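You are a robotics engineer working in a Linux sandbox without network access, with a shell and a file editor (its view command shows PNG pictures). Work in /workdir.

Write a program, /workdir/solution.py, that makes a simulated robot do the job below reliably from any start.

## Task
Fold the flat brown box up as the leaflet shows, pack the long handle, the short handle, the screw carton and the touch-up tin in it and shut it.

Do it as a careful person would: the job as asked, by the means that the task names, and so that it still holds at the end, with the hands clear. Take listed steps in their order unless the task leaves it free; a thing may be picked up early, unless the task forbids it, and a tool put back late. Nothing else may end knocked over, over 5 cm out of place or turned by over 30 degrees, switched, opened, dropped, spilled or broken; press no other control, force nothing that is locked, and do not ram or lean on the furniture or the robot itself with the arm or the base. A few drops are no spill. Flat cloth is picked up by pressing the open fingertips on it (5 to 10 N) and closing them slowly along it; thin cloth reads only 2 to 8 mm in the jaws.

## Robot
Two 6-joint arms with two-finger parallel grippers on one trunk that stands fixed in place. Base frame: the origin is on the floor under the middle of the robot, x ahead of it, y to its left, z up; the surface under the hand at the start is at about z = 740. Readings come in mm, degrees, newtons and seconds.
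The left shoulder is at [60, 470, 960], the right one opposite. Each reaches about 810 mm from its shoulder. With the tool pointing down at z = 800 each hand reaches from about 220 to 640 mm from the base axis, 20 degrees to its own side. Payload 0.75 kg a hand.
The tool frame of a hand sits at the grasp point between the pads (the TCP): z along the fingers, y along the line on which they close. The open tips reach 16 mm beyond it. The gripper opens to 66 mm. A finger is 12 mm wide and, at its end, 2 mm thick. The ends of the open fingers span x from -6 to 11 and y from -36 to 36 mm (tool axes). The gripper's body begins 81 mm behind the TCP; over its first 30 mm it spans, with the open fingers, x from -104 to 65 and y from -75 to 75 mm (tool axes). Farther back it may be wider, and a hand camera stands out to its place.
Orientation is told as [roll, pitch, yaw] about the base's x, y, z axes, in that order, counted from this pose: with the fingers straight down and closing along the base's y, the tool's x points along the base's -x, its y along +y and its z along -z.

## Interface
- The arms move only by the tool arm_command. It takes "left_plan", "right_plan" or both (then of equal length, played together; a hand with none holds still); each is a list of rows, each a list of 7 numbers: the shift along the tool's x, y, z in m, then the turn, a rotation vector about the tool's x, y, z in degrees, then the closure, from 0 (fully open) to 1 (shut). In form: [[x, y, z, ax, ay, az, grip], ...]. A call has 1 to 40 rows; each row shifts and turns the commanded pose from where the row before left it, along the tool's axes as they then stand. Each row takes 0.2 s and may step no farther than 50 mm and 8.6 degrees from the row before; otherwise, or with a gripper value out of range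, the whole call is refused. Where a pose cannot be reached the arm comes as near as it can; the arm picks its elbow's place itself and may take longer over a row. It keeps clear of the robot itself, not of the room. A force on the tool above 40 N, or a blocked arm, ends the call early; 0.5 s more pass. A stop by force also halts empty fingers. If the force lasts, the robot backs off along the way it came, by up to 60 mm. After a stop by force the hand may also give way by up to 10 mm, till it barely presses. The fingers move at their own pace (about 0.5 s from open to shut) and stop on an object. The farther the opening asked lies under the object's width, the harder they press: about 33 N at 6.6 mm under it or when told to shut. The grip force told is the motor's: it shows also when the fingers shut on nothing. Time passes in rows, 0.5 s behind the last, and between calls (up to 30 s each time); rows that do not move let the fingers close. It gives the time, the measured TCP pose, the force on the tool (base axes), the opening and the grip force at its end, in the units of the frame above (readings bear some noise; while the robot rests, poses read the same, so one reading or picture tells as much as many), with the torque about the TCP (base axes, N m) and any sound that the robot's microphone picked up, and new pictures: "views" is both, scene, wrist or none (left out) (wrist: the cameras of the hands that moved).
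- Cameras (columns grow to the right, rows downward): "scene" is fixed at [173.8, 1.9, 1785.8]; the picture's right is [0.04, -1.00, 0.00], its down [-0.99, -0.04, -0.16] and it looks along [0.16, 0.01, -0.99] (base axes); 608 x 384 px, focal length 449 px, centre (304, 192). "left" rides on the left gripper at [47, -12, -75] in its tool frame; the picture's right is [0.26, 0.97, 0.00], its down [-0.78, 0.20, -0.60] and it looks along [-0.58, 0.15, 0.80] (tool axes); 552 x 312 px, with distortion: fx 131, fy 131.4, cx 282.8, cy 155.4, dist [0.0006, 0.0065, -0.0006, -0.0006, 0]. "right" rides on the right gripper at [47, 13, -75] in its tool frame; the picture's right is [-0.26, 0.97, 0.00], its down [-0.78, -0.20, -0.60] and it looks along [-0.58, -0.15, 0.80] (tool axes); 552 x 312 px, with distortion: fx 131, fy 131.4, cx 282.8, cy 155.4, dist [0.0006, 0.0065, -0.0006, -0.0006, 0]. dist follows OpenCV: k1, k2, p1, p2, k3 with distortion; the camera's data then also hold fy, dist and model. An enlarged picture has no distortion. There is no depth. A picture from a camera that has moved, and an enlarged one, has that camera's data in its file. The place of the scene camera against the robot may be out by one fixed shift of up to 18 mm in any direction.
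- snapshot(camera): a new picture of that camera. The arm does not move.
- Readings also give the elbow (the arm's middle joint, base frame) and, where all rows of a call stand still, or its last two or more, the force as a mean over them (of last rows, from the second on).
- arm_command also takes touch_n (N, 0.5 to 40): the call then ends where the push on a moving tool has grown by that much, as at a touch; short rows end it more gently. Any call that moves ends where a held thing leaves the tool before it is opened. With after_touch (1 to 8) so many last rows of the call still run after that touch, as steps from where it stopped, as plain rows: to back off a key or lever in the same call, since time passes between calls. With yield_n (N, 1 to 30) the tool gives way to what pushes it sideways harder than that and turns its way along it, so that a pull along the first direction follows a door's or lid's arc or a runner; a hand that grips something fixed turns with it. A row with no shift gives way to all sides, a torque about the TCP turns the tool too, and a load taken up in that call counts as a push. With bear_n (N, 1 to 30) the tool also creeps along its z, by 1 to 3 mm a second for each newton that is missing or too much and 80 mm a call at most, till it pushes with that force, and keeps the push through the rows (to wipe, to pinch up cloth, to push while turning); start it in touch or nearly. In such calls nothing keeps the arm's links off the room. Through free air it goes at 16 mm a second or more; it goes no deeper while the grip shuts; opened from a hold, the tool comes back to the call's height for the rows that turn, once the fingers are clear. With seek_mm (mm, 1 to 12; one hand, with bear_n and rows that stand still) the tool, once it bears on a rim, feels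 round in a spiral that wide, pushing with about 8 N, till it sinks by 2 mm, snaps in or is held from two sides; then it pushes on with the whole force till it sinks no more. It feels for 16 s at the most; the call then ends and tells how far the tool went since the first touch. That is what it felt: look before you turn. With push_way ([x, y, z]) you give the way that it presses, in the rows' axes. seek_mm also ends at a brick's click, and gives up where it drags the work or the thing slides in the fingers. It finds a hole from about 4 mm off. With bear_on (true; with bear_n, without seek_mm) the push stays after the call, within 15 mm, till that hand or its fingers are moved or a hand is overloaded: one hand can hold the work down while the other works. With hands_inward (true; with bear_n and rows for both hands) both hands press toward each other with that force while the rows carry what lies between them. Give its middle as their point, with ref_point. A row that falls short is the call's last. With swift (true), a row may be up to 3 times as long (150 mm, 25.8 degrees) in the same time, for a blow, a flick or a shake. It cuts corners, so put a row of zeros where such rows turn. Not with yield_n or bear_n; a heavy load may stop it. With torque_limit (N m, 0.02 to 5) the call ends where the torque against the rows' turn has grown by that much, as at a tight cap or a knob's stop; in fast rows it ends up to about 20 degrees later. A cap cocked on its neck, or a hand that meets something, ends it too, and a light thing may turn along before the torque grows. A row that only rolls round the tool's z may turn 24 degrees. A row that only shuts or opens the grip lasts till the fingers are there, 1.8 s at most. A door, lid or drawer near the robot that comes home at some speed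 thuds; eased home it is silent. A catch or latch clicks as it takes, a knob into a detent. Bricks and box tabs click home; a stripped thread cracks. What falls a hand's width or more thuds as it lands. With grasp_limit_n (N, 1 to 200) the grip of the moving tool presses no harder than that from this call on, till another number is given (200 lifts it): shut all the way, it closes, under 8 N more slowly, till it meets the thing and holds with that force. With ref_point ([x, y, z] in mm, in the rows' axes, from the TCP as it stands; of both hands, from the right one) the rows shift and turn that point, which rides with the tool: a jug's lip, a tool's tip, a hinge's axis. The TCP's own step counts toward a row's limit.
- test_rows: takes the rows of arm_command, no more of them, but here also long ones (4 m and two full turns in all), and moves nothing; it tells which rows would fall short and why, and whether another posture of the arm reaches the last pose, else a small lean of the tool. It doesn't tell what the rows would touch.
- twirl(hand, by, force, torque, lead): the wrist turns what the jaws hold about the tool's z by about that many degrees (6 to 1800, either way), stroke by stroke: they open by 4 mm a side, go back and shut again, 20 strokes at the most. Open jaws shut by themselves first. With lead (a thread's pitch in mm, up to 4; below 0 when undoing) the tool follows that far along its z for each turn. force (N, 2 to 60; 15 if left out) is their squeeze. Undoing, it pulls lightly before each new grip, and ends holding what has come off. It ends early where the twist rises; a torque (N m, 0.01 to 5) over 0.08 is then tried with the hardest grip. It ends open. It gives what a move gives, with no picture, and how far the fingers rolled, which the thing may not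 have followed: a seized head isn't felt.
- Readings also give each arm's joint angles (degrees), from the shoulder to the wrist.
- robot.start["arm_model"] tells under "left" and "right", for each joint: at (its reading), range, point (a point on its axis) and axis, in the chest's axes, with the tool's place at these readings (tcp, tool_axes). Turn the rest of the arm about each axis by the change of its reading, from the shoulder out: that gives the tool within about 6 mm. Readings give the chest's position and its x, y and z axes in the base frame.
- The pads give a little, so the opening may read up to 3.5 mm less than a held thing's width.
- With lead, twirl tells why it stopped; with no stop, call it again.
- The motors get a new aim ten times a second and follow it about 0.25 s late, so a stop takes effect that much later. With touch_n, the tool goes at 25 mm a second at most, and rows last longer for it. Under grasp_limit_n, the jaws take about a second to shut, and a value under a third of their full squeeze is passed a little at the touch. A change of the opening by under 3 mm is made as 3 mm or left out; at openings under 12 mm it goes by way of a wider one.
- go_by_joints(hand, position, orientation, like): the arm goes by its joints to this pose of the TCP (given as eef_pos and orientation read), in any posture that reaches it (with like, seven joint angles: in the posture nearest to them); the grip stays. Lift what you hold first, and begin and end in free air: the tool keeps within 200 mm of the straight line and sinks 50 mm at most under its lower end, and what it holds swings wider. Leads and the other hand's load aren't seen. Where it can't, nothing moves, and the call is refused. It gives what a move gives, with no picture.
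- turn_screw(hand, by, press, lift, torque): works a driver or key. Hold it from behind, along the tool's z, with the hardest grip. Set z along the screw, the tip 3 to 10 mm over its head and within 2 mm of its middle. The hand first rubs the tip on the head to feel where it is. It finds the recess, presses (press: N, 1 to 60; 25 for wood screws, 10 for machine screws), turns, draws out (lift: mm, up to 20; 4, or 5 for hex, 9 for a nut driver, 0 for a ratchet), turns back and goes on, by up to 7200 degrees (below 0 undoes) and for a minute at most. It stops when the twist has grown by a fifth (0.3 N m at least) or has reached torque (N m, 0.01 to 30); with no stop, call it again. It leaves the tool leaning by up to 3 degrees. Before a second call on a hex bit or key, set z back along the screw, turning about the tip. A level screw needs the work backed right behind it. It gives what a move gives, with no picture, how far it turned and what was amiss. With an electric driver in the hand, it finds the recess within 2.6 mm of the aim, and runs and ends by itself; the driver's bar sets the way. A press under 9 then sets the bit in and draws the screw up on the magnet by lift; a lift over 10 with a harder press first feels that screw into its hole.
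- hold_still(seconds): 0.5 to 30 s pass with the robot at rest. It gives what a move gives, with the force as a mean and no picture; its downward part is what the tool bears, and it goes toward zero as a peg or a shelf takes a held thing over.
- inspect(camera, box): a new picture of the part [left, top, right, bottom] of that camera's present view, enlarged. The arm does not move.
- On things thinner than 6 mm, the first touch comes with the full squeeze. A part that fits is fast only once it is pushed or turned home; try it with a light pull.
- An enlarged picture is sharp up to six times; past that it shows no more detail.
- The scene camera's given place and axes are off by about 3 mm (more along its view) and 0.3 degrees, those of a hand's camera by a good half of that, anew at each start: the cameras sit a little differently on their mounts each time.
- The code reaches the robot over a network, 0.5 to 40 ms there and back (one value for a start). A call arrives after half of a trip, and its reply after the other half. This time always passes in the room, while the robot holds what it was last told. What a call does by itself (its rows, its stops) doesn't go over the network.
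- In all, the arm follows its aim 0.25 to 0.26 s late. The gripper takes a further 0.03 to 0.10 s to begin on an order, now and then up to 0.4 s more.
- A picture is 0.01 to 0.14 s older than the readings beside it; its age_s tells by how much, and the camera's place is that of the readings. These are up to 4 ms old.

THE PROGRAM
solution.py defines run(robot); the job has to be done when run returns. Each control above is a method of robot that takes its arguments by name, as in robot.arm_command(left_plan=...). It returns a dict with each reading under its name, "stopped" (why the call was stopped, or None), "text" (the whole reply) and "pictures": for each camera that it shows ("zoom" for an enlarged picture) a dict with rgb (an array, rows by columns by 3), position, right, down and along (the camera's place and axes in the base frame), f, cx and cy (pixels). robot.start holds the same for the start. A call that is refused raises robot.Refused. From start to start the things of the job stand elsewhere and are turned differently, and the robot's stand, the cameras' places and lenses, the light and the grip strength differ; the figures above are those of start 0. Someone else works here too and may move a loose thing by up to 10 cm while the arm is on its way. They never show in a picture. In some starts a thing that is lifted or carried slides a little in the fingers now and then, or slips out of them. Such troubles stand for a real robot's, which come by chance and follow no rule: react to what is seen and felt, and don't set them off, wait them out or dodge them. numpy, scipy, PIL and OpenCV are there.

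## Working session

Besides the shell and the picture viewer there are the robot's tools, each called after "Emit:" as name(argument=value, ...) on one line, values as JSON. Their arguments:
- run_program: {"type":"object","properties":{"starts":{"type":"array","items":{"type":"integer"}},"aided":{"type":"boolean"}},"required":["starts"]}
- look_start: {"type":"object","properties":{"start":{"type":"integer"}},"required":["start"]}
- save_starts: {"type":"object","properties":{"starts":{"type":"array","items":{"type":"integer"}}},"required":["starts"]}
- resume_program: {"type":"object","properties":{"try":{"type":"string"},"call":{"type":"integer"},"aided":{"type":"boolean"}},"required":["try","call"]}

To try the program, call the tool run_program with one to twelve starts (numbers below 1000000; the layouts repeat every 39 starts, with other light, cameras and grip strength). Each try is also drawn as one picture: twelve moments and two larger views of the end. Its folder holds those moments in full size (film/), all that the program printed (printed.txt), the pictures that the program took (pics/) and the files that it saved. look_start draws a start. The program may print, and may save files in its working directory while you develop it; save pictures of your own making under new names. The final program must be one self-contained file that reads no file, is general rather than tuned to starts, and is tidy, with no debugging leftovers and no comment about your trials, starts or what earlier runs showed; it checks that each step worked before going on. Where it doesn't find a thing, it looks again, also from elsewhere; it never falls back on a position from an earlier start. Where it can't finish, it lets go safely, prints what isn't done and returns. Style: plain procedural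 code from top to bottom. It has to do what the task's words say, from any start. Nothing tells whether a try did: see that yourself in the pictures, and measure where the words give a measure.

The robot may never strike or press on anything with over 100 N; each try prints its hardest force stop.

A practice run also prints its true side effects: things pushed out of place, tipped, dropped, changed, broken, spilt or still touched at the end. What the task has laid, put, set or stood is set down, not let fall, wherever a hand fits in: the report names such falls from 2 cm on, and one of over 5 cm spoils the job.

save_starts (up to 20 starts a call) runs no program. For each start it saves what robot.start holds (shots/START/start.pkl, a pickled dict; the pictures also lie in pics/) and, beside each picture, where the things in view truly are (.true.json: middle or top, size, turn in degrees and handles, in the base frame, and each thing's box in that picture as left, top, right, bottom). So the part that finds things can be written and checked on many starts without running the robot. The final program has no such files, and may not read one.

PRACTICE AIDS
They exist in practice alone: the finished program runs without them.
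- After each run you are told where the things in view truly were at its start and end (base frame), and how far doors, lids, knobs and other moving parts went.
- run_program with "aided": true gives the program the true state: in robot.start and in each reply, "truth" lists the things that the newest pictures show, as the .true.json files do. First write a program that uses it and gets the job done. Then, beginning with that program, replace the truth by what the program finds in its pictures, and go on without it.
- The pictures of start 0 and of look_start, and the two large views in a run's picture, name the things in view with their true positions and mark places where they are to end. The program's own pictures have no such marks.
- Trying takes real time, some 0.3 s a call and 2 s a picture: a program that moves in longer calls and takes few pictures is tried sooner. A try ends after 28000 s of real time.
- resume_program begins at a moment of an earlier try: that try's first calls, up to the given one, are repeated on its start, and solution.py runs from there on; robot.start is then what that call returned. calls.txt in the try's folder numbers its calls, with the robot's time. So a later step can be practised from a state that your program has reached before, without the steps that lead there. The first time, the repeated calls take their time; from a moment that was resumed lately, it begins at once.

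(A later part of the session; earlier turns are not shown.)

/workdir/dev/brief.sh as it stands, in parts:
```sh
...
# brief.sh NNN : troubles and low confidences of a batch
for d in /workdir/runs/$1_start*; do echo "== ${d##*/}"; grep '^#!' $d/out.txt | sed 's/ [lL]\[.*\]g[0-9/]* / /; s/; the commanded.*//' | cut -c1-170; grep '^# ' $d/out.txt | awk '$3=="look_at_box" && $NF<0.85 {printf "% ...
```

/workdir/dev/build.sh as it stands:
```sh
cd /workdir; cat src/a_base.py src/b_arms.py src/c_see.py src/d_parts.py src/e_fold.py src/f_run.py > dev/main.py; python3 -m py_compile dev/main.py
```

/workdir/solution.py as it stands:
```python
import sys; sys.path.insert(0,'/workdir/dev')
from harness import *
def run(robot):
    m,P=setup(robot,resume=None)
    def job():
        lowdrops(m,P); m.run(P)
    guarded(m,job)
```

Emit:
run_program(starts=[3009,3012,3014,3016], aided=true)

```text
start 3009: the program ran to its end; ended at 1177 s after 512 calls; force stops 0; side effects: none; picture: runs/123_start3009/film.png
truly, at the start (base frame, mm): flat brown box middle [332.0, 63.0, 741.0], turned 15.0 degrees; long handle middle [454.0, -336.0, 748.0], turned -175.0 degrees; flat brown box inside top [332.0, 64.0, 743.0], turned 15.0 degrees; short handle middle [312.0, -359.0, 748.0], turned 129.0 degrees; screw carton middle [452.0, -228.0, 750.0], turned 65.0 degrees; touch-up tin middle [385.0, -239.0, 751.0], turned 27.0 degrees; flat brown box left side middle [211.0, 30.0, 741.0], turned to 0.0 degrees (shut 90.0, open 0.0); flat brown box front wall middle [362.0, -49.0, 741.0], turned to -0.0 degrees (shut 90.0, open 0.0); flat brown box left front ear middle [242.0, -83.0, 741.0], turned to -0.0 degrees (shut 90.0, open 0.0); flat brown box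 wall top middle [370.0, -75.0, 741.0], turned to -0.0 degrees (shut 90.0, open 0.0); flat brown box inner wall middle [377.0, -101.0, 741.0], turned to -0.0 degrees (shut 90.0, open 0.0); flat brown box back wall middle [302.0, 175.0, 741.0], turned to -0.0 degrees (shut 90.0, open 0.0); flat brown box left back ear middle [181.0, 141.0, 741.0], turned to 0.0 degrees (shut 90.0, open 0.0); flat brown box right side middle [453.0, 96.0, 741.0], turned to 0.0 degrees (shut 90.0, open 0.0); flat brown box right front ear middle [484.0, -18.0, 741.0], turned to -0.0 degrees (shut 90.0, open 0.0); packed carton middle [765.0, -402.0, 890.0], turned -95.0 degrees
truly, at the end (base frame, mm): flat brown box middle [398.0, -65.0, 741.0], turned -4.0 degrees; flat brown box inside top [398.0, -63.0, 743.0], turned -4.0 degrees; screw carton middle [379.0, -110.0, 753.0], turned 176.0 degrees; flat brown box wall top middle [392.0, -153.0, 790.0], turned to 82.3 degrees (shut 90.0, open 0.0); flat brown box lid flap middle [392.0, -145.0, 770.0], turned to 87.9 degrees (shut 90.0, open 0.0); flat brown box front wall middle [391.0, -156.0, 766.0], turned to 89.5 degrees (shut 90.0, open 0.0); flat brown box inner wall middle [392.0, -149.0, 767.0], turned to 96.8 degrees (shut 90.0, open 0.0); flat brown box lid middle [398.0, -58.0, 790.0], turned to 91.8 degrees (shut 90.0, open 0.0); flat brown box right lid wing middle [492.0, -68.0, 771.0], turned to 97.7 degrees (shut 90.0, open 0.0); flat brown box right side middle [499.0, -72.0, 766.0], turned to 89.6 degrees (shut 90.0, open 0.0); flat brown box left lid wing middle [302.0, -55.0, 771.0], turned to 93.2 degrees (shut 90.0, open 0.0); flat brown box left side middle [297.0, -58.0, 766.0], turned to 91.5 degrees (shut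 90.0, open 0.0); flat brown box back wall middle [404.0, 27.0, 766.0], turned to 88.0 degrees (shut 90.0, open 0.0); flat brown box left back ear middle [330.0, 25.0, 765.0], turned to 96.7 degrees (shut 90.0, open 0.0); flat brown box right back ear middle [478.0, 16.0, 766.0], turned to 94.8 degrees (shut 90.0, open 0.0); leaflet middle [738.0, 118.0, 873.0], turned -92.0 degrees
truly, parts that move: flat brown box left side turns from 90 (shut) to 0 (open) degrees: 0 at the start, 0 to 148.7 on the way, 91.5 at the end; flat brown box front wall turns from 90 (shut) to 0 (open) degrees: -0 at the start, -0 to 90.6 on the way, 89.5 at the end; flat brown box left front ear turns from 90 (shut) to 0 (open) degrees: -0 at the start, -28.4 to 157.7 on the way, 89.6 at the end; flat brown box wall top turns from 90 (shut) to 0 (open) degrees: -0 at the start, -0 to 86.3 on the way, 82.3 at the end; flat brown box inner wall turns from 90 (shut) to 0 (open) degrees: -0 at the start, -0 to 111 on the way, 96.8 at the end; flat brown box back wall turns from 90 (shut) to 0 (open) degrees: -0 at the start, -1.5 to 90.8 on the way, 88 at the end; flat brown box left back ear turns from 90 (shut) to 0 (open) degrees: 0 at the start, -28.6 to 172 on the way, 96.7 at the end; flat brown box right side turns from 90 (shut) to 0 (open) degrees: 0 at the start, 0 to 145.6 on the way, 89.6 at the end

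start 3012: the program ran to its end; ended at 1276 s after 541 calls; force stops 0; side effects: none; picture: runs/123_start3012/film.png
truly, at the start (base frame, mm): flat brown box middle [471.0, 275.0, 741.0], turned 35.0 degrees; long handle middle [373.0, -47.0, 748.0], turned -12.0 degrees; flat brown box inside top [470.0, 277.0, 743.0], turned 35.0 degrees; short handle middle [352.0, -220.0, 748.0], turned 117.0 degrees; screw carton middle [547.0, -28.0, 750.0], turned -130.0 degrees; touch-up tin middle [628.0, -207.0, 751.0], turned 72.0 degrees; flat brown box left side middle [369.0, 202.0, 741.0], turned to 0.0 degrees (shut 90.0, open 0.0); flat brown box back wall middle [404.0, 369.0, 741.0], turned to -0.0 degrees (shut 90.0, open 0.0); flat brown box left back ear middle [302.0, 296.0, 741.0], turned to 0.0 degrees (shut 90.0, open 0.0); flat brown box front wall middle [539.0, 181.0, 741.0], turned to -0.0 degrees (shut 90.0, open 0.0); flat brown box left front ear middle [437.0, 107.0, 741.0], turned to -0.0 degrees (shut 90.0, open 0.0); flat brown box wall top middle [554.0, 159.0, 741.0], turned to -0.0 degrees (shut 90.0, open 0.0); flat brown box right side middle [574.0, 348.0, 741.0], turned to 0.0 degrees (shut 90.0, open 0.0); flat brown box inner wall middle [570.0, 137.0, 741.0], turned to -0.0 degrees (shut 90.0, open 0.0); flat brown box right back ear middle [507.0, 442.0, 741.0], turned to 0.0 degrees (shut 90.0, open 0.0); flat brown box lid middle [340.0, 459.0, 741.0], turned to -0.0 degrees (shut 90.0, open 0.0)
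truly, at the end (base frame, mm): flat brown box middle [418.0, -68.0, 741.0], turned -4.0 degrees; flat brown box inside top [419.0, -66.0, 743.0], turned -4.0 degrees; flat brown box wall top middle [412.0, -156.0, 790.0], turned to 86.3 degrees (shut 90.0, open 0.0); flat brown box front wall middle [412.0, -159.0, 766.0], turned to 89.4 degrees (shut 90.0, open 0.0); flat brown box lid flap middle [413.0, -148.0, 770.0], turned to 87.9 degrees (shut 90.0, open 0.0); flat brown box inner wall middle [412.0, -152.0, 766.0], turned to 92.8 degrees (shut 90.0, open 0.0); flat brown box lid middle [419.0, -61.0, 790.0], turned to 91.9 degrees (shut 90.0, open 0.0); flat brown box right lid wing middle [513.0, -71.0, 771.0], turned to 98.5 degrees (shut 90.0, open 0.0); flat brown box left lid wing middle [323.0, -57.0, 771.0], turned to 93.4 degrees (shut 90.0, open 0.0); flat brown box right side middle [520.0, -75.0, 766.0], turned to 89.6 degrees (shut 90.0, open 0.0); flat brown box left side middle [318.0, -60.0, 766.0], turned to 91.3 degrees (shut 90.0, open 0.0); flat brown box back wall middle [425.0, 25.0, 766.0], turned to 88.0 degrees (shut 90.0, open 0.0); flat brown box left back ear middle [351.0, 23.0, 765.0], turned to 96.3 degrees (shut 90.0, open 0.0); flat brown box right back ear middle [499.0, 13.0, 766.0], turned to 94.9 degrees (shut 90.0, open 0.0); leaflet middle [801.0, 247.0, 873.0], turned -81.0 degrees
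truly, parts that move: flat brown box left side turns from 90 (shut) to 0 (open) degrees: 0 at the start, 0 to 147.2 on the way, 91.3 at the end; flat brown box back wall turns from 90 (shut) to 0 (open) degrees: -0 at the start, -5.7 to 90.8 on the way, 88 at the end; flat brown box left back ear turns from 90 (shut) to 0 (open) degrees: 0 at the start, -24.9 to 172 on the way, 96.3 at the end; flat brown box front wall turns from 90 (shut) to 0 (open) degrees: -0 at the start, -0 to 90.6 on the way, 89.4 at the end; flat brown box left front ear turns from 90 (shut) to 0 (open) degrees: -0 at the start, -24.6 to 160.6 on the way, 89.6 at the end; flat brown box wall top turns from 90 (shut) to 0 (open) degrees: -0 at the start, -0 to 97.8 on the way, 86.3 at the end; flat brown box right side turns from 90 (shut) to 0 (open) degrees: 0 at the start, 0 to 145.4 on the way, 89.6 at the end; flat brown box inner wall turns from 90 (shut) to 0 (open) degrees: -0 at the start, -0 to 108.7 on the way, 92.8 at the end

start 3014: the program ran to its end; ended at 3126 s after 800 calls; force stops 0; side effects: none; picture: runs/123_start3014/film.png
truly, at the start (base frame, mm): flat brown box middle [447.0, 151.0, 741.0], turned -12.0 degrees; long handle middle [404.0, -164.0, 748.0], turned -57.0 degrees; flat brown box inside top [447.0, 152.0, 743.0], turned -12.0 degrees; short handle middle [523.0, -286.0, 748.0], turned -79.0 degrees; screw carton middle [547.0, -118.0, 750.0], turned -30.0 degrees; touch-up tin middle [406.0, -336.0, 751.0], turned -86.0 degrees; flat brown box left front ear middle [300.0, 62.0, 741.0], turned to -0.0 degrees (shut 90.0, open 0.0); flat brown box front wall middle [423.0, 37.0, 741.0], turned to -0.0 degrees (shut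 90.0, open 0.0); flat brown box wall top middle [417.0, 11.0, 741.0], turned to -0.0 degrees (shut 90.0, open 0.0); flat brown box inner wall middle [411.0, -16.0, 741.0], turned to 0.0 degrees (shut 90.0, open 0.0); flat brown box left side middle [324.0, 177.0, 741.0], turned to 0.0 degrees (shut 90.0, open 0.0); flat brown box right front ear middle [545.0, 9.0, 741.0], turned to -0.0 degrees (shut 90.0, open 0.0); flat brown box right side middle [570.0, 124.0, 741.0], turned to 0.0 degrees (shut 90.0, open 0.0); flat brown box left back ear middle [349.0, 290.0, 741.0], turned to 0.0 degrees (shut 90.0, open 0.0); flat brown box back wall middle [471.0, 264.0, 741.0], turned to -0.0 degrees (shut 90.0, open 0.0); packed carton middle [765.0, -352.0, 890.0], turned -95.0 degrees
truly, at the end (base frame, mm): flat brown box middle [407.0, -54.0, 741.0], turned -3.0 degrees; long handle middle [412.0, -1.0, 751.0], turned 177.0 degrees; flat brown box inside top [408.0, -52.0, 743.0], turned -3.0 degrees; short handle middle [369.0, -86.0, 763.0], turned 31.0 degrees; screw carton middle [375.0, -88.0, 782.0], turned -12.0 degrees; touch-up tin middle [459.0, -82.0, 754.0], turned -46.0 degrees; flat brown box lid flap middle [424.0, 266.0, 763.0], turned to 67.2 degrees (shut 90.0, open 0.0); flat brown box left lid wing middle [324.0, 180.0, 763.0], turned to 94.7 degrees (shut 90.0, open 0.0); flat brown box lid middle [419.0, 172.0, 744.0], turned to -1.6 degrees (shut 90.0, open 0.0); flat brown box right lid wing middle [514.0, 170.0, 763.0], turned to 97.6 degrees (shut 90.0, open 0.0); packed carton middle [765.0, -352.0, 890.0], turned -95.0 degrees; flat brown box back wall middle [413.0, 62.0, 742.0], turned to 2.3 degrees (shut 90.0, open 0.0); flat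 brown box left back ear middle [338.0, 35.0, 765.0], turned to 96.2 degrees (shut 90.0, open 0.0); flat brown box wall top middle [403.0, -142.0, 790.0], turned to 90.2 degrees (shut 90.0, open 0.0); flat brown box right back ear middle [487.0, 28.0, 766.0], turned to 95.0 degrees (shut 90.0, open 0.0); flat brown box front wall middle [403.0, -146.0, 766.0], turned to 89.4 degrees (shut 90.0, open 0.0)
truly, parts that move: flat brown box left front ear turns from 90 (shut) to 0 (open) degrees: -0 at the start, -24.1 to 155.4 on the way, 89.6 at the end; flat brown box front wall turns from 90 (shut) to 0 (open) degrees: -0 at the start, -0 to 90.6 on the way, 89.4 at the end; flat brown box wall top turns from 90 (shut) to 0 (open) degrees: -0 at the start, -0 to 96.4 on the way, 90.2 at the end; flat brown box inner wall turns from 90 (shut) to 0 (open) degrees: 0 at the start, 0 to 109.7 on the way, 88.9 at the end; flat brown box left side turns from 90 (shut) to 0 (open) degrees: 0 at the start, 0 to 147 on the way, 91.5 at the end; flat brown box right front ear turns from 90 (shut) to 0 (open) degrees: -0 at the start, -18 to 147.8 on the way, 89.6 at the end; flat brown box right side turns from 90 (shut) to 0 (open) degrees: 0 at the start, 0 to 144.5 on the way, 89.3 at the end; flat brown box left back ear turns from 90 (shut) to 0 (open) degrees: 0 at the start, -24.4 to 172 on the way, 96.2 at the end

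start 3016: the program ran to its end; ended at 1226 s after 527 calls; force stops 0; side effects: none; picture: runs/123_start3016/film.png
truly, at the start (base frame, mm): flat brown box middle [319.0, 203.0, 741.0], turned 32.0 degrees; long handle middle [278.0, -63.0, 748.0], turned 15.0 degrees; flat brown box inside top [319.0, 205.0, 743.0], turned 32.0 degrees; short handle middle [230.0, -184.0, 748.0], turned 162.0 degrees; screw carton middle [414.0, -130.0, 750.0], turned 3.0 degrees; touch-up tin middle [430.0, -223.0, 751.0], turned 44.0 degrees; flat brown box front wall middle [381.0, 105.0, 741.0], turned to -0.0 degrees (shut 90.0, open 0.0); flat brown box right side middle [426.0, 270.0, 741.0], turned to 0.0 degrees (shut 90.0, open 0.0); flat brown box wall top middle [395.0, 82.0, 741.0], turned to -0.0 degrees (shut 90.0, open 0.0); flat brown box right front ear middle [488.0, 170.0, 741.0], turned to -0.0 degrees (shut 90.0, open 0.0); flat brown box inner wall middle [410.0, 59.0, 741.0], turned to -0.0 degrees (shut 90.0, open 0.0); flat brown box back wall middle [258.0, 301.0, 741.0], turned to -0.0 degrees (shut 90.0, open 0.0); flat brown box left side middle [213.0, 137.0, 741.0], turned to 0.0 degrees (shut 90.0, open 0.0); flat brown box left front ear middle [275.0, 37.0, 741.0], turned to -0.0 degrees (shut 90.0, open 0.0); flat brown box right back ear middle [365.0, 367.0, 741.0], turned to 0.0 degrees (shut 90.0, open 0.0); leaflet middle [706.0, 142.0, 873.0], turned -88.0 degrees
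truly, at the end (base frame, mm): flat brown box middle [402.0, -68.0, 741.0], turned -1.0 degrees; flat brown box inside top [402.0, -66.0, 743.0], turned -1.0 degrees; touch-up tin middle [460.0, -89.0, 754.0], turned 19.0 degrees; flat brown box wall top middle [401.0, -156.0, 790.0], turned to 84.2 degrees (shut 90.0, open 0.0); flat brown box front wall middle [401.0, -159.0, 766.0], turned to 89.4 degrees (shut 90.0, open 0.0); flat brown box lid flap middle [401.0, -148.0, 770.0], turned to 87.7 degrees (shut 90.0, open 0.0); flat brown box inner wall middle [401.0, -152.0, 767.0], turned to 94.9 degrees (shut 90.0, open 0.0); flat brown box lid middle [402.0, -61.0, 790.0], turned to 92.0 degrees (shut 90.0, open 0.0); flat brown box right lid wing middle [497.0, -66.0, 771.0], turned to 97.9 degrees (shut 90.0, open 0.0); flat brown box left lid wing middle [306.0, -62.0, 771.0], turned to 92.9 degrees (shut 90.0, open 0.0); flat brown box right side middle [504.0, -69.0, 766.0], turned to 89.6 degrees (shut 90.0, open 0.0); flat brown box left side middle [302.0, -66.0, 766.0], turned to 91.5 degrees (shut 90.0, open 0.0); flat brown box back wall middle [404.0, 25.0, 766.0], turned to 87.9 degrees (shut 90.0, open 0.0); packed carton middle [715.0, -252.0, 890.0], turned -95.0 degrees; flat brown box left back ear middle [330.0, 19.0, 765.0], turned to 95.7 degrees (shut 90.0, open 0.0); flat brown box right back ear middle [479.0, 18.0, 766.0], turned to 93.7 degrees (shut 90.0, open 0.0)
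truly, parts that move: flat brown box front wall turns from 90 (shut) to 0 (open) degrees: -0 at the start, -0 to 90.6 on the way, 89.4 at the end; flat brown box right side turns from 90 (shut) to 0 (open) degrees: 0 at the start, 0 to 145.3 on the way, 89.6 at the end; flat brown box wall top turns from 90 (shut) to 0 (open) degrees: -0 at the start, -0 to 91 on the way, 84.2 at the end; flat brown box right front ear turns from 90 (shut) to 0 (open) degrees: -0 at the start, -19.6 to 152.6 on the way, 89.6 at the end; flat brown box inner wall turns from 90 (shut) to 0 (open) degrees: -0 at the start, -0 to 110.1 on the way, 94.9 at the end; flat brown box back wall turns from 90 (shut) to 0 (open) degrees: -0 at the start, -2.3 to 90.7 on the way, 87.9 at the end; flat brown box left side turns from 90 (shut) to 0 (open) degrees: 0 at the start, 0 to 148.7 on the way, 91.5 at the end; flat brown box left front ear turns from 90 (shut) to 0 (open) degrees: -0 at the start, -28.1 to 156.4 on the way, 89.6 at the end
```

```bash
cd /workdir && cp fallback_120.py solution.py && for s in 3009 3012 3016; do echo == $s; grep '^#!' runs/123_start$s/out.txt | sed 's/ [lL]\[.*\]g[0-9/]* / /; s/; the commanded.*//' | cut -c1-150; done; echo == 3014; grep -E '^#!|survey|look_at_part' runs/123_start3014/out.txt | sed 's/ [lL]\[.*\]g[0-9/]* / /; s/; the commanded.*//' | cut -c1-200 | head -70
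```

```text
== 3009
#! 173 roll_front  F=89 nfe=91 T=74 I=74 stopped in row 6 (right hand): the held thing left the tool
#! Moving the long handle: TEST DROP at v=-43 turn=-8
#! lower long handle handy [402 -100 170] [404 -2 177]
#! Moving the short handle: the jaws did not close on the short handle
#! Moving the short handle: TEST DROP at v=-41 turn=-4
#! lower short handle handy [384 -103 -6] [375 -55 -3]
#! Moving the screw carton: TEST DROP at v=-37 turn=8
#! lower screw carton handy [372 -98 -175] [379 -105 177]
#! Moving the touch-up tin: TEST DROP at v=-35 turn=12
#! lower touch-up tin handy [464 -106 6] [456 -82 -3]
#! The box is folded, packed and shut.
== 3012
#! Moving the long handle: TEST DROP at v=-42 turn=12
#! lower long handle high [413 -102 -170] [421 -1 -3]
#! Moving the short handle: TEST DROP at v=-49 turn=16
#! lower short handle handy [389 -103 13] [391 -52 -3]
#! Moving the screw carton: TEST DROP at v=-40 turn=-24
#! lower screw carton handy [391 -96 -25] [396 -105 -2]
#! Moving the touch-up tin: TEST DROP at v=-36 turn=-10
#! lower touch-up tin handy [482 -104 9] [473 -86 -2]
#! The box is folded, packed and shut.
== 3016
#! 205 roll_front  I=62 nfe=92 stopped in row 3 (right hand): the held thing left the tool
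#! Moving the long handle: TEST DROP at v=-47 turn=11
#! lower long handle handy [396 -103 -171] [402 -7 179]
#! Moving the short handle: TEST DROP at v=-39 turn=-10
#! lower short handle handy [381 -106 -11] [374 -59 -1]
#! Moving the screw carton: TEST DROP at v=-43 turn=-21
#! lower screw carton handy [391 -106 -22] [380 -109 -1]
#! Moving the touch-up tin: TEST DROP at v=-39 turn=-13
#! lower touch-up tin handy [464 -104 6] [456 -83 -1]
#! The box is folded, packed and shut.
== 3014
28 survey  
31 survey  
# 32 survey 8s long [403 -156]err[-1 8 1]z748 short[524 -278]err[1 8 1]z748 screw[546 -109]err[-1 9 7]z750 touch[407 -328]err[1 8 0]z751 edge181
35 look_at_part  
# 36 look_at_part 2s long [403 -161]err[-1 3 0]z748
46 look_at_part  
# 47 look_at_part 3s screw[544 -110]err[-2 8 2]z750
#! 201 roll_front  nfe=92 T=78 I=49 stopped in row 6 (right hand): the held thing left the tool
#! 203 roll_front  T=92 I=57 stopped in row 5 (right hand): the held thing left the tool
#! 204 roll_front  T=96 I=52 stopped in row 2 (right hand): the held thing left the tool
320 survey  
322 survey  
325 survey  
# 326 survey 8s long [389 -219]err[-1 7 0]z748 short[522 -278]err[-1 8 0]z748 screw[468 -290]err[-1 10 1]z750 touch[405 -329]err[-1 7 0]z751 edge179
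329 look_at_part  
# 330 look_at_part 2s long [386 -221]err[-4 5 1]z748
#! Moving the long handle: TEST DROP at v=-42 turn=7
345 survey  
347 survey  
350 survey  
# 351 survey 7s long [397 -92]err[-4 5 1]z751 short[522 -278]err[-1 8 0]z748 screw[469 -290]err[-0 10 1]z750 touch[405 -329]err[-1 7 0]z751 edge179
354 look_at_part  
# 355 look_at_part 1s long [395 -92]err[-6 5 1]z751
#! lower long handle handy [395 -92 -176] [407 5 178]
369 look_at_part  
# 370 look_at_part 2s short[521 -279]err[-2 7 1]z748
#! Moving the short handle: TEST DROP at v=-49 turn=40
385 survey  
387 survey  
390 survey  
392 survey  
394 survey  
396 survey  
# 397 survey 64s short None screw[469 -289]err[0 10 0]z750 touch[405 -328]err[-1 8 0]z751 edge178
400 look_at_part  
401 look_at_part  
# 402 look_at_part 3s screw[467 -293]err[-2 6 0]z750
#! Moving the screw carton: TEST DROP at v=-37 turn=-8
417 survey  
419 survey  
422 survey  
424 survey  
426 survey  
428 survey  
# 429 survey 120s short None screw[365 -40]err[-10 48 22]z782 touch[406 -328]err[-0 8 0]z751 edge178
432 look_at_part  
# 433 look_at_part 2s screw None
#! Moving the screw carton: the screw carton is not where it was
443 survey  
445 survey  
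448 survey  
450 survey  
452 survey  
454 survey  
# 455 survey 123s short None screw[365 -40]err[-10 48 22]z782 touch[405 -328]err[-1 8 0]z751 edge178
458 look_at_part  
# 459 look_at_part 2s screw None
#! Moving the screw carton: the screw carton is not where it was
469 survey  
471 survey  
474 survey  
476 survey  
478 survey  
480 survey  
# 481 survey 117s short None screw[366 -42]err[-8 46 12]z782 touch[405 -328]err[-1 8 0]z751 edge179
484 look_at_part  
# 485 look_at_part 2s screw None
#! Moving the screw carton: the screw carton is not where it was
495 survey  
497 survey  
```

View /workdir/runs/123_start3014/film.png

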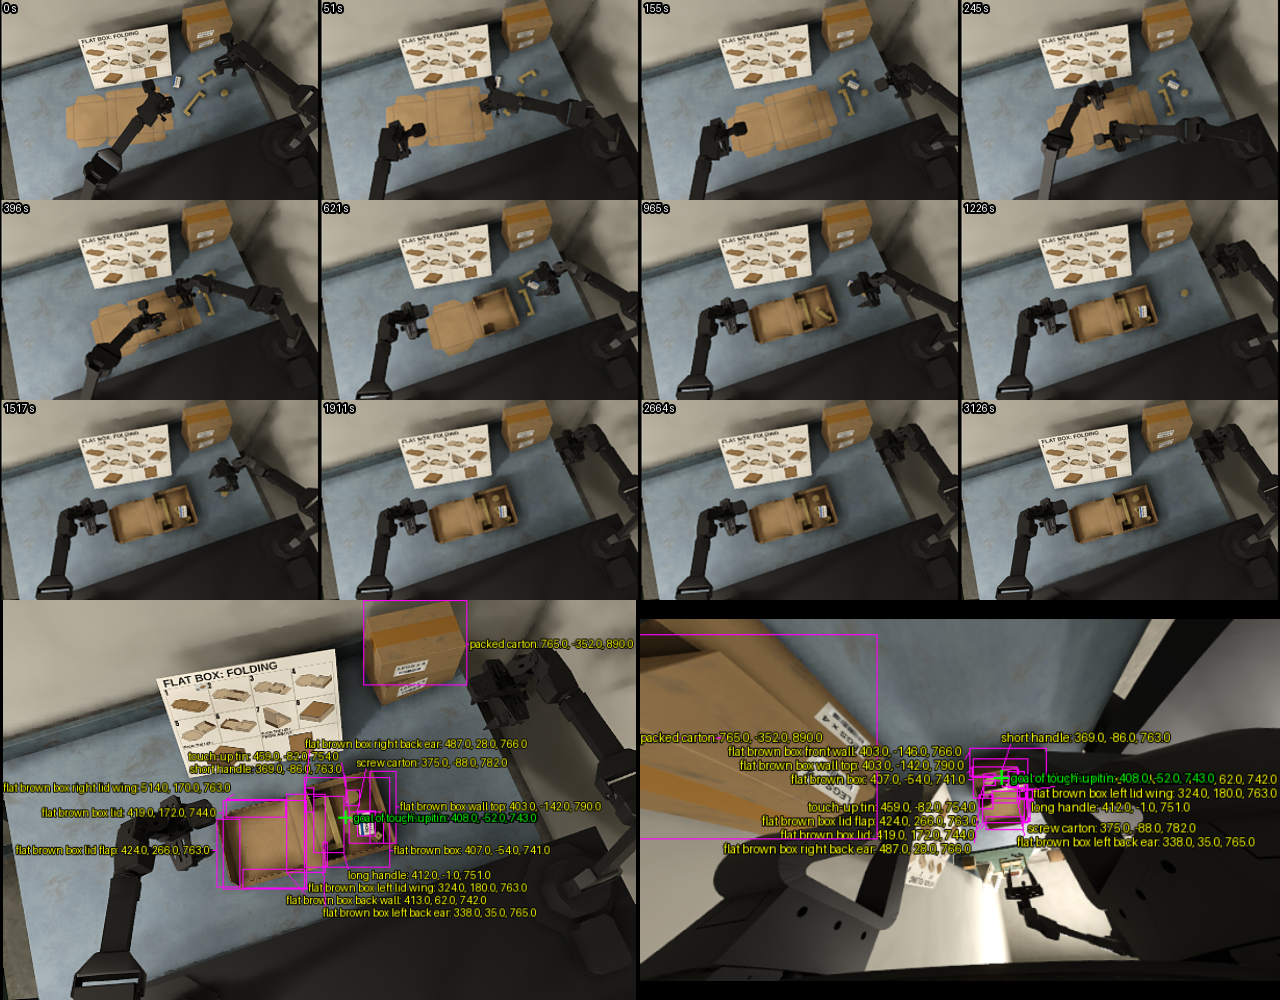

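```bash
cd /workdir && tail -2 runs/123_start3014/out.txt | cut -c1-200; grep '^#! Stopped' runs/123_start3014/out.txt; sh dev/build.sh && cp dev/main.py solution.py && python3 -c "import ast;ast.parse(open('solution.py').read())" && wc -l solution.py
```

```text
# 800 survey 93s short None screw[364 -41]err[-11 47 24]z782 edge178
#! Stopped: could not pack the short handle. Not done: packing the parts, shutting the lid.
#! Stopped: could not pack the short handle. Not done: packing the parts, shutting the lid.
1851 solution.py
```

Emit:
run_program(starts=[3021,3022,3023,3024,3025,3026,3027,3028,3029,3030,3031,3032])

```text
start 3021: the program ran to its end; ended at 1100 s after 473 calls; force stops 0; side effects: none; picture: runs/124_start3021/film.png
truly, at the start (base frame, mm): flat brown box middle [304.0, 153.0, 741.0], turned -11.0 degrees; long handle middle [267.0, -125.0, 748.0], turned 8.0 degrees; flat brown box inside top [305.0, 155.0, 743.0], turned -11.0 degrees; short handle middle [291.0, -326.0, 748.0], turned 33.0 degrees; screw carton middle [489.0, -243.0, 750.0], turned 50.0 degrees; touch-up tin middle [490.0, -171.0, 751.0], turned -97.0 degrees; flat brown box front wall middle [283.0, 39.0, 741.0], turned to -0.0 degrees (shut 90.0, open 0.0); flat brown box right front ear middle [406.0, 14.0, 741.0], turned to -0.0 degrees (shut 90.0, open 0.0); flat brown box wall top middle [277.0, 13.0, 741.0], turned to -0.0 degrees (shut 90.0, open 0.0); flat brown box inner wall middle [272.0, -14.0, 741.0], turned to 0.0 degrees (shut 90.0, open 0.0); flat brown box right side middle [428.0, 130.0, 741.0], turned to 0.0 degrees (shut 90.0, open 0.0); leaflet middle [622.0, 139.0, 873.0], turned -80.0 degrees; flat brown box left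 side middle [181.0, 177.0, 741.0], turned to 0.0 degrees (shut 90.0, open 0.0); flat brown box back wall middle [326.0, 267.0, 741.0], turned to -0.0 degrees (shut 90.0, open 0.0); flat brown box right back ear middle [449.0, 243.0, 741.0], turned to 0.0 degrees (shut 90.0, open 0.0); packed carton middle [715.0, -352.0, 890.0], turned -95.0 degrees
truly, at the end (base frame, mm): flat brown box middle [398.0, -52.0, 741.0], turned 4.0 degrees; flat brown box inside top [398.0, -50.0, 743.0], turned 4.0 degrees; flat brown box wall top middle [403.0, -140.0, 790.0], turned to 90.3 degrees (shut 90.0, open 0.0); flat brown box front wall middle [404.0, -143.0, 766.0], turned to 89.4 degrees (shut 90.0, open 0.0); flat brown box lid flap middle [403.0, -132.0, 770.0], turned to 87.8 degrees (shut 90.0, open 0.0); flat brown box inner wall middle [403.0, -136.0, 766.0], turned to 88.9 degrees (shut 90.0, open 0.0); flat brown box lid middle [398.0, -45.0, 790.0], turned to 91.9 degrees (shut 90.0, open 0.0); flat brown box left lid wing middle [302.0, -54.0, 771.0], turned to 93.0 degrees (shut 90.0, open 0.0); flat brown box left side middle [297.0, -58.0, 766.0], turned to 91.5 degrees (shut 90.0, open 0.0); flat brown box right lid wing middle [492.0, -42.0, 771.0], turned to 98.2 degrees (shut 90.0, open 0.0); flat brown box right side middle [499.0, -45.0, 766.0], turned to 89.6 degrees (shut 90.0, open 0.0); leaflet middle [630.0, 139.0, 873.0], turned -82.0 degrees; flat brown box back wall middle [392.0, 41.0, 766.0], turned to 88.0 degrees (shut 90.0, open 0.0); flat brown box right back ear middle [467.0, 39.0, 766.0], turned to 94.8 degrees (shut 90.0, open 0.0); flat brown box left back ear middle [319.0, 29.0, 765.0], turned to 96.5 degrees (shut 90.0, open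 0.0); packed carton middle [715.0, -352.0, 890.0], turned -95.0 degrees
truly, parts that move: flat brown box front wall turns from 90 (shut) to 0 (open) degrees: -0 at the start, -0 to 90.6 on the way, 89.4 at the end; flat brown box right front ear turns from 90 (shut) to 0 (open) degrees: -0 at the start, -27.9 to 145.6 on the way, 89.6 at the end; flat brown box wall top turns from 90 (shut) to 0 (open) degrees: -0 at the start, -0 to 97.5 on the way, 90.3 at the end; flat brown box inner wall turns from 90 (shut) to 0 (open) degrees: 0 at the start, 0 to 108.7 on the way, 88.9 at the end; flat brown box right side turns from 90 (shut) to 0 (open) degrees: 0 at the start, 0 to 146.8 on the way, 89.6 at the end; flat brown box left side turns from 90 (shut) to 0 (open) degrees: 0 at the start, 0 to 147.9 on the way, 91.5 at the end; flat brown box back wall turns from 90 (shut) to 0 (open) degrees: -0 at the start, -8.6 to 90.7 on the way, 88 at the end; flat brown box right back ear turns from 90 (shut) to 0 (open) degrees: 0 at the start, -27.9 to 172 on the way, 94.8 at the end
The box is folded, packed and shut.

start 3022: the program ran to its end; ended at 1010 s after 425 calls; force stops 0; side effects: none; picture: runs/124_start3022/film.png
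truly, at the start (base frame, mm): flat brown box middle [360.0, 66.0, 741.0], turned -2.0 degrees; long handle middle [601.0, -190.0, 748.0], turned -168.0 degrees; flat brown box inside top [360.0, 68.0, 743.0], turned -2.0 degrees; short handle middle [395.0, -193.0, 748.0], turned -166.0 degrees; screw carton middle [295.0, -248.0, 750.0], turned -154.0 degrees; touch-up tin middle [477.0, -105.0, 751.0], turned 5.0 degrees; flat brown box inner wall middle [354.0, -104.0, 741.0], turned to 0.0 degrees (shut 90.0, open 0.0); flat brown box left side middle [234.0, 71.0, 741.0], turned to 0.0 degrees (shut 90.0, open 0.0); flat brown box back wall middle [364.0, 182.0, 741.0], turned to -0.0 degrees (shut 90.0, open 0.0); flat brown box wall top middle [355.0, -77.0, 741.0], turned to -0.0 degrees (shut 90.0, open 0.0); flat brown box front wall middle [356.0, -49.0, 741.0], turned to -0.0 degrees (shut 90.0, open 0.0); flat brown box right side middle [485.0, 62.0, 741.0], turned to 0.0 degrees (shut 90.0, open 0.0); flat brown box left back ear middle [238.0, 186.0, 741.0], turned to 0.0 degrees (shut 90.0, open 0.0); flat brown box left front ear middle [230.0, -47.0, 741.0], turned to -0.0 degrees (shut 90.0, open 0.0); flat brown box right back ear middle [489.0, 177.0, 741.0], turned to 0.0 degrees (shut 90.0, open 0.0); flat brown box right front ear middle [481.0, -55.0, 741.0], turned to -0.0 degrees (shut 90.0, open 0.0)
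truly, at the end (base frame, mm): flat brown box middle [398.0, -58.0, 741.0], turned -4.0 degrees; long handle middle [400.0, -3.0, 751.0], turned 176.0 degrees; flat brown box inside top [398.0, -56.0, 743.0], turned -4.0 degrees; short handle middle [372.0, -55.0, 751.0], turned -4.0 degrees; flat brown box wall top middle [392.0, -146.0, 790.0], turned to 84.0 degrees (shut 90.0, open 0.0); flat brown box lid flap middle [392.0, -138.0, 770.0], turned to 87.8 degrees (shut 90.0, open 0.0); flat brown box front wall middle [392.0, -150.0, 766.0], turned to 89.4 degrees (shut 90.0, open 0.0); flat brown box inner wall middle [392.0, -143.0, 767.0], turned to 95.1 degrees (shut 90.0, open 0.0); flat brown box lid middle [398.0, -51.0, 790.0], turned to 91.9 degrees (shut 90.0, open 0.0); flat brown box right lid wing middle [492.0, -61.0, 771.0], turned to 98.0 degrees (shut 90.0, open 0.0); flat brown box right side middle [499.0, -65.0, 766.0], turned to 89.6 degrees (shut 90.0, open 0.0); flat brown box left lid wing middle [302.0, -48.0, 771.0], turned to 92.9 degrees (shut 90.0, open 0.0); flat brown box left side middle [297.0, -51.0, 766.0], turned to 91.5 degrees (shut 90.0, open 0.0); flat brown box back wall middle [404.0, 34.0, 766.0], turned to 87.9 degrees (shut 90.0, open 0.0); flat brown box left back ear middle [330.0, 32.0, 765.0], turned to 95.4 degrees (shut 90.0, open 0.0); flat brown box right back ear middle [478.0, 23.0, 766.0], turned to 94.3 degrees (shut 90.0, open 0.0)
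truly, parts that move: flat brown box inner wall turns from 90 (shut) to 0 (open) degrees: 0 at the start, 0 to 111.1 on the way, 95.1 at the end; flat brown box left side turns from 90 (shut) to 0 (open) degrees: 0 at the start, 0 to 148.7 on the way, 91.5 at the end; flat brown box back wall turns from 90 (shut) to 0 (open) degrees: -0 at the start, -5.3 to 90.7 on the way, 87.9 at the end; flat brown box wall top turns from 90 (shut) to 0 (open) degrees: -0 at the start, -0 to 89.8 on the way, 84 at the end; flat brown box front wall turns from 90 (shut) to 0 (open) degrees: -0 at the start, -0 to 90.6 on the way, 89.4 at the end; flat brown box right side turns from 90 (shut) to 0 (open) degrees: 0 at the start, 0 to 144.9 on the way, 89.6 at the end; flat brown box left back ear turns from 90 (shut) to 0 (open) degrees: 0 at the start, -28.4 to 172 on the way, 95.4 at the end; flat brown box left front ear turns from 90 (shut) to 0 (open) degrees: -0 at the start, -28.2 to 156.3 on the way, 89.6 at the end
The box is folded, packed and shut.

start 3023: the program ran to its end; ended at 1029 s after 428 calls; force stops 0; side effects: none; picture: runs/124_start3023/film.png
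truly, at the start (base frame, mm): flat brown box middle [440.0, 95.0, 741.0], turned 10.0 degrees; long handle middle [456.0, -206.0, 748.0], turned -5.0 degrees; flat brown box inside top [440.0, 97.0, 743.0], turned 10.0 degrees; short handle middle [382.0, -304.0, 748.0], turned 21.0 degrees; screw carton middle [636.0, -275.0, 750.0], turned 71.0 degrees; touch-up tin middle [528.0, -325.0, 751.0], turned -154.0 degrees; flat brown box left side middle [316.0, 74.0, 741.0], turned to 0.0 degrees (shut 90.0, open 0.0); flat brown box left front ear middle [336.0, -42.0, 741.0], turned to -0.0 degrees (shut 90.0, open 0.0); flat brown box front wall middle [460.0, -19.0, 741.0], turned to -0.0 degrees (shut 90.0, open 0.0); flat brown box left back ear middle [297.0, 188.0, 741.0], turned to 0.0 degrees (shut 90.0, open 0.0); flat brown box wall top middle [464.0, -46.0, 741.0], turned to -0.0 degrees (shut 90.0, open 0.0); flat brown box back wall middle [420.0, 209.0, 741.0], turned to -0.0 degrees (shut 90.0, open 0.0); flat brown box inner wall middle [469.0, -72.0, 741.0], turned to 0.0 degrees (shut 90.0, open 0.0); flat brown box right side middle [564.0, 116.0, 741.0], turned to 0.0 degrees (shut 90.0, open 0.0); flat brown box right front ear middle [584.0, 1.0, 741.0], turned to -0.0 degrees (shut 90.0, open 0.0); flat brown box left lid wing middle [287.0, 302.0, 741.0], turned to 0.0 degrees (shut 90.0, open 0.0)
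truly, at the end (base frame, mm): flat brown box middle [424.0, -57.0, 741.0], turned -3.0 degrees; flat brown box inside top [424.0, -55.0, 743.0], turned -3.0 degrees; flat brown box wall top middle [419.0, -145.0, 790.0], turned to 87.6 degrees (shut 90.0, open 0.0); flat brown box front wall middle [419.0, -148.0, 766.0], turned to 89.4 degrees (shut 90.0, open 0.0); flat brown box inner wall middle [419.0, -141.0, 766.0], turned to 91.5 degrees (shut 90.0, open 0.0); flat brown box lid flap middle [420.0, -137.0, 768.0], turned to 87.2 degrees (shut 90.0, open 0.0); flat brown box right front ear middle [491.0, -149.0, 766.0], turned to 89.6 degrees (shut 90.0, open 0.0); flat brown box lid middle [424.0, -50.0, 789.0], turned to 92.6 degrees (shut 90.0, open 0.0); flat brown box left lid wing middle [328.0, -48.0, 770.0], turned to 93.2 degrees (shut 90.0, open 0.0); flat brown box right lid wing middle [518.0, -58.0, 770.0], turned to 98.1 degrees (shut 90.0, open 0.0); flat brown box left side middle [323.0, -51.0, 766.0], turned to 91.5 degrees (shut 90.0, open 0.0); flat brown box right side middle [525.0, -62.0, 766.0], turned to 89.6 degrees (shut 90.0, open 0.0); flat brown box back wall middle [428.0, 36.0, 766.0], turned to 88.0 degrees (shut 90.0, open 0.0); flat brown box left back ear middle [354.0, 32.0, 765.0], turned to 95.9 degrees (shut 90.0, open 0.0); flat brown box right back ear middle [503.0, 26.0, 766.0], turned to 94.4 degrees (shut 90.0, open 0.0); leaflet middle [750.0, 1.0, 873.0], turned -100.0 degrees
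truly, parts that move: flat brown box left side turns from 90 (shut) to 0 (open) degrees: 0 at the start, 0 to 148.7 on the way, 91.5 at the end; flat brown box left front ear turns from 90 (shut) to 0 (open) degrees: -0 at the start, -28 to 155.3 on the way, 89.6 at the end; flat brown box front wall turns from 90 (shut) to 0 (open) degrees: -0 at the start, -0 to 90.6 on the way, 89.4 at the end; flat brown box left back ear turns from 90 (shut) to 0 (open) degrees: 0 at the start, -28.1 to 172 on the way, 95.9 at the end; flat brown box wall top turns from 90 (shut) to 0 (open) degrees: -0 at the start, -0 to 96.5 on the way, 87.6 at the end; flat brown box back wall turns from 90 (shut) to 0 (open) degrees: -0 at the start, -4.1 to 90.8 on the way, 88 at the end; flat brown box inner wall turns from 90 (shut) to 0 (open) degrees: 0 at the start, 0 to 109.1 on the way, 91.5 at the end; flat brown box right side turns from 90 (shut) to 0 (open) degrees: 0 at the start, 0 to 146.5 on the way, 89.6 at the end
The box is folded, packed and shut.

start 3024: the program ran to its end; ended at 1067 s after 447 calls; force stops 0; side effects: none; picture: runs/124_start3024/film.png
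truly, at the start (base frame, mm): flat brown box middle [433.0, 96.0, 741.0], turned -2.0 degrees; long handle middle [468.0, -127.0, 748.0], turned 0.0 degrees; flat brown box inside top [433.0, 98.0, 743.0], turned -2.0 degrees; short handle middle [387.0, -237.0, 748.0], turned 69.0 degrees; screw carton middle [608.0, -85.0, 750.0], turned -164.0 degrees; touch-up tin middle [466.0, -256.0, 751.0], turned -13.0 degrees; flat brown box back wall middle [438.0, 212.0, 741.0], turned to -0.0 degrees (shut 90.0, open 0.0); flat brown box left side middle [308.0, 101.0, 741.0], turned to 0.0 degrees (shut 90.0, open 0.0); flat brown box left back ear middle [312.0, 216.0, 741.0], turned to 0.0 degrees (shut 90.0, open 0.0); flat brown box front wall middle [429.0, -20.0, 741.0], turned to -0.0 degrees (shut 90.0, open 0.0); flat brown box right side middle [559.0, 91.0, 741.0], turned to 0.0 degrees (shut 90.0, open 0.0); flat brown box right back ear middle [563.0, 206.0, 741.0], turned to 0.0 degrees (shut 90.0, open 0.0); flat brown box inner wall middle [427.0, -74.0, 741.0], turned to 0.0 degrees (shut 90.0, open 0.0); flat brown box lid middle [442.0, 322.0, 741.0], turned to 0.0 degrees (shut 90.0, open 0.0); flat brown box left front ear middle [303.0, -17.0, 741.0], turned to -0.0 degrees (shut 90.0, open 0.0); flat brown box left lid wing middle [326.0, 330.0, 741.0], turned to 0.0 degrees (shut 90.0, open 0.0)
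truly, at the end (base frame, mm): flat brown box middle [424.0, -64.0, 741.0], turned -4.0 degrees; flat brown box inside top [424.0, -62.0, 743.0], turned -4.0 degrees; flat brown box wall top middle [418.0, -152.0, 790.0], turned to 87.0 degrees (shut 90.0, open 0.0); flat brown box front wall middle [418.0, -155.0, 766.0], turned to 89.4 degrees (shut 90.0, open 0.0); flat brown box inner wall middle [419.0, -148.0, 766.0], turned to 92.1 degrees (shut 90.0, open 0.0); flat brown box lid flap middle [419.0, -144.0, 763.0], turned to 87.4 degrees (shut 90.0, open 0.0); flat brown box lid middle [424.0, -58.0, 786.0], turned to 92.7 degrees (shut 90.0, open 0.0); flat brown box left lid wing middle [328.0, -55.0, 767.0], turned to 92.9 degrees (shut 90.0, open 0.0); flat brown box left side middle [323.0, -57.0, 766.0], turned to 91.5 degrees (shut 90.0, open 0.0); flat brown box right lid wing middle [518.0, -66.0, 768.0], turned to 97.6 degrees (shut 90.0, open 0.0); flat brown box right side middle [525.0, -70.0, 766.0], turned to 89.4 degrees (shut 90.0, open 0.0); flat brown box back wall middle [429.0, 28.0, 766.0], turned to 89.5 degrees (shut 90.0, open 0.0); flat brown box left back ear middle [356.0, 29.0, 765.0], turned to 89.6 degrees (shut 90.0, open 0.0); flat brown box right back ear middle [504.0, 20.0, 766.0], turned to 89.5 degrees (shut 90.0, open 0.0); leaflet middle [805.0, 103.0, 873.0], turned -94.0 degrees
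truly, parts that move: flat brown box back wall turns from 90 (shut) to 0 (open) degrees: -0 at the start, -2.6 to 90.8 on the way, 89.5 at the end; flat brown box left side turns from 90 (shut) to 0 (open) degrees: 0 at the start, 0 to 147.6 on the way, 91.5 at the end; flat brown box left back ear turns from 90 (shut) to 0 (open) degrees: 0 at the start, -26 to 172 on the way, 89.6 at the end; flat brown box front wall turns from 90 (shut) to 0 (open) degrees: -0 at the start, -0 to 90.6 on the way, 89.4 at the end; flat brown box right side turns from 90 (shut) to 0 (open) degrees: 0 at the start, 0 to 145.6 on the way, 89.4 at the end; flat brown box right back ear turns from 90 (shut) to 0 (open) degrees: 0 at the start, -25.4 to 172 on the way, 89.5 at the end; flat brown box inner wall turns from 90 (shut) to 0 (open) degrees: 0 at the start, 0 to 110.8 on the way, 92.1 at the end; flat brown box lid turns from 90 (shut) to 0 (open) degrees: 0 at the start, -2.2 to 92.7 on the way, 92.7 at the end
The box is folded, packed and shut.

start 3025: the program ran to its end; ended at 1091 s after 454 calls; force stops 0; side effects: none; picture: runs/124_start3025/film.png
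truly, at the start (base frame, mm): flat brown box middle [398.0, 112.0, 741.0], turned -11.0 degrees; long handle middle [334.0, -201.0, 748.0], turned 12.0 degrees; flat brown box inside top [399.0, 114.0, 743.0], turned -11.0 degrees; short handle middle [373.0, -352.0, 748.0], turned 112.0 degrees; screw carton middle [521.0, -135.0, 750.0], turned 172.0 degrees; touch-up tin middle [475.0, -231.0, 751.0], turned 43.0 degrees; flat brown box left front ear middle [253.0, 20.0, 741.0], turned to -0.0 degrees (shut 90.0, open 0.0); flat brown box left side middle [275.0, 136.0, 741.0], turned to 0.0 degrees (shut 90.0, open 0.0); flat brown box inner wall middle [367.0, -55.0, 741.0], turned to 0.0 degrees (shut 90.0, open 0.0); flat brown box front wall middle [377.0, -1.0, 741.0], turned to -0.0 degrees (shut 90.0, open 0.0); flat brown box wall top middle [372.0, -28.0, 741.0], turned to -0.0 degrees (shut 90.0, open 0.0); flat brown box left back ear middle [296.0, 249.0, 741.0], turned to 0.0 degrees (shut 90.0, open 0.0); flat brown box right front ear middle [500.0, -26.0, 741.0], turned to -0.0 degrees (shut 90.0, open 0.0); flat brown box back wall middle [420.0, 226.0, 741.0], turned to -0.0 degrees (shut 90.0, open 0.0); flat brown box right side middle [522.0, 89.0, 741.0], turned to 0.0 degrees (shut 90.0, open 0.0); flat brown box right back ear middle [543.0, 203.0, 741.0], turned to 0.0 degrees (shut 90.0, open 0.0)
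truly, at the end (base frame, mm): flat brown box middle [393.0, -54.0, 741.0], turned -2.0 degrees; flat brown box inside top [393.0, -53.0, 743.0], turned -2.0 degrees; flat brown box wall top middle [390.0, -143.0, 790.0], turned to 82.9 degrees (shut 90.0, open 0.0); flat brown box front wall middle [390.0, -146.0, 766.0], turned to 89.4 degrees (shut 90.0, open 0.0); flat brown box inner wall middle [390.0, -139.0, 767.0], turned to 96.2 degrees (shut 90.0, open 0.0); flat brown box lid flap middle [390.0, -135.0, 768.0], turned to 87.1 degrees (shut 90.0, open 0.0); flat brown box lid middle [393.0, -48.0, 789.0], turned to 92.7 degrees (shut 90.0, open 0.0); flat brown box right lid wing middle [487.0, -53.0, 770.0], turned to 98.1 degrees (shut 90.0, open 0.0); flat brown box right side middle [494.0, -57.0, 766.0], turned to 89.5 degrees (shut 90.0, open 0.0); flat brown box left lid wing middle [297.0, -48.0, 770.0], turned to 93.2 degrees (shut 90.0, open 0.0); flat brown box left side middle [292.0, -51.0, 766.0], turned to 91.0 degrees (shut 90.0, open 0.0); flat brown box back wall middle [396.0, 38.0, 766.0], turned to 87.9 degrees (shut 90.0, open 0.0); flat brown box left back ear middle [321.0, 34.0, 765.0], turned to 94.2 degrees (shut 90.0, open 0.0); flat brown box right back ear middle [470.0, 30.0, 766.0], turned to 93.3 degrees (shut 90.0, open 0.0); leaflet middle [695.0, 66.0, 873.0], turned -82.0 degrees; packed carton middle [765.0, -352.0, 890.0], turned -95.0 degrees
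truly, parts that move: flat brown box left front ear turns from 90 (shut) to 0 (open) degrees: -0 at the start, -24.8 to 155.1 on the way, 89.6 at the end; flat brown box left side turns from 90 (shut) to 0 (open) degrees: 0 at the start, 0 to 147.2 on the way, 91 at the end; flat brown box inner wall turns from 90 (shut) to 0 (open) degrees: 0 at the start, 0 to 110.4 on the way, 96.2 at the end; flat brown box front wall turns from 90 (shut) to 0 (open) degrees: -0 at the start, -0 to 90.6 on the way, 89.4 at the end; flat brown box wall top turns from 90 (shut) to 0 (open) degrees: -0 at the start, -0 to 86.2 on the way, 82.9 at the end; flat brown box left back ear turns from 90 (shut) to 0 (open) degrees: 0 at the start, -25.1 to 172 on the way, 94.2 at the end; flat brown box right front ear turns from 90 (shut) to 0 (open) degrees: -0 at the start, -21.5 to 148.6 on the way, 89.6 at the end; flat brown box back wall turns from 90 (shut) to 0 (open) degrees: -0 at the start, -5.6 to 90.7 on the way, 87.9 at the end
The box is folded, packed and shut.

start 3026: the program ran to its end; ended at 1110 s after 456 calls; force stops 0; side effects: none; picture: runs/124_start3026/film.png
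truly, at the start (base frame, mm): flat brown box middle [442.0, 151.0, 741.0], turned -22.0 degrees; long handle middle [467.0, -86.0, 748.0], turned -171.0 degrees; flat brown box inside top [442.0, 152.0, 743.0], turned -22.0 degrees; short handle middle [529.0, -191.0, 748.0], turned -172.0 degrees; screw carton middle [611.0, -114.0, 750.0], turned 158.0 degrees; touch-up tin middle [436.0, -319.0, 751.0], turned -120.0 degrees; flat brown box left front ear middle [281.0, 89.0, 741.0], turned to -0.0 degrees (shut 90.0, open 0.0); flat brown box left side middle [325.0, 198.0, 741.0], turned to 0.0 degrees (shut 90.0, open 0.0); flat brown box front wall middle [398.0, 43.0, 741.0], turned to -0.0 degrees (shut 90.0, open 0.0); flat brown box wall top middle [388.0, 18.0, 741.0], turned to -0.0 degrees (shut 90.0, open 0.0); flat brown box inner wall middle [378.0, -7.0, 741.0], turned to 0.0 degrees (shut 90.0, open 0.0); flat brown box left back ear middle [369.0, 304.0, 741.0], turned to 0.0 degrees (shut 90.0, open 0.0); flat brown box back wall middle [485.0, 258.0, 741.0], turned to -0.0 degrees (shut 90.0, open 0.0); flat brown box right front ear middle [514.0, -5.0, 741.0], turned to -0.0 degrees (shut 90.0, open 0.0); flat brown box right side middle [558.0, 103.0, 741.0], turned to 0.0 degrees (shut 90.0, open 0.0); flat brown box right back ear middle [601.0, 210.0, 741.0], turned to 0.0 degrees (shut 90.0, open 0.0)
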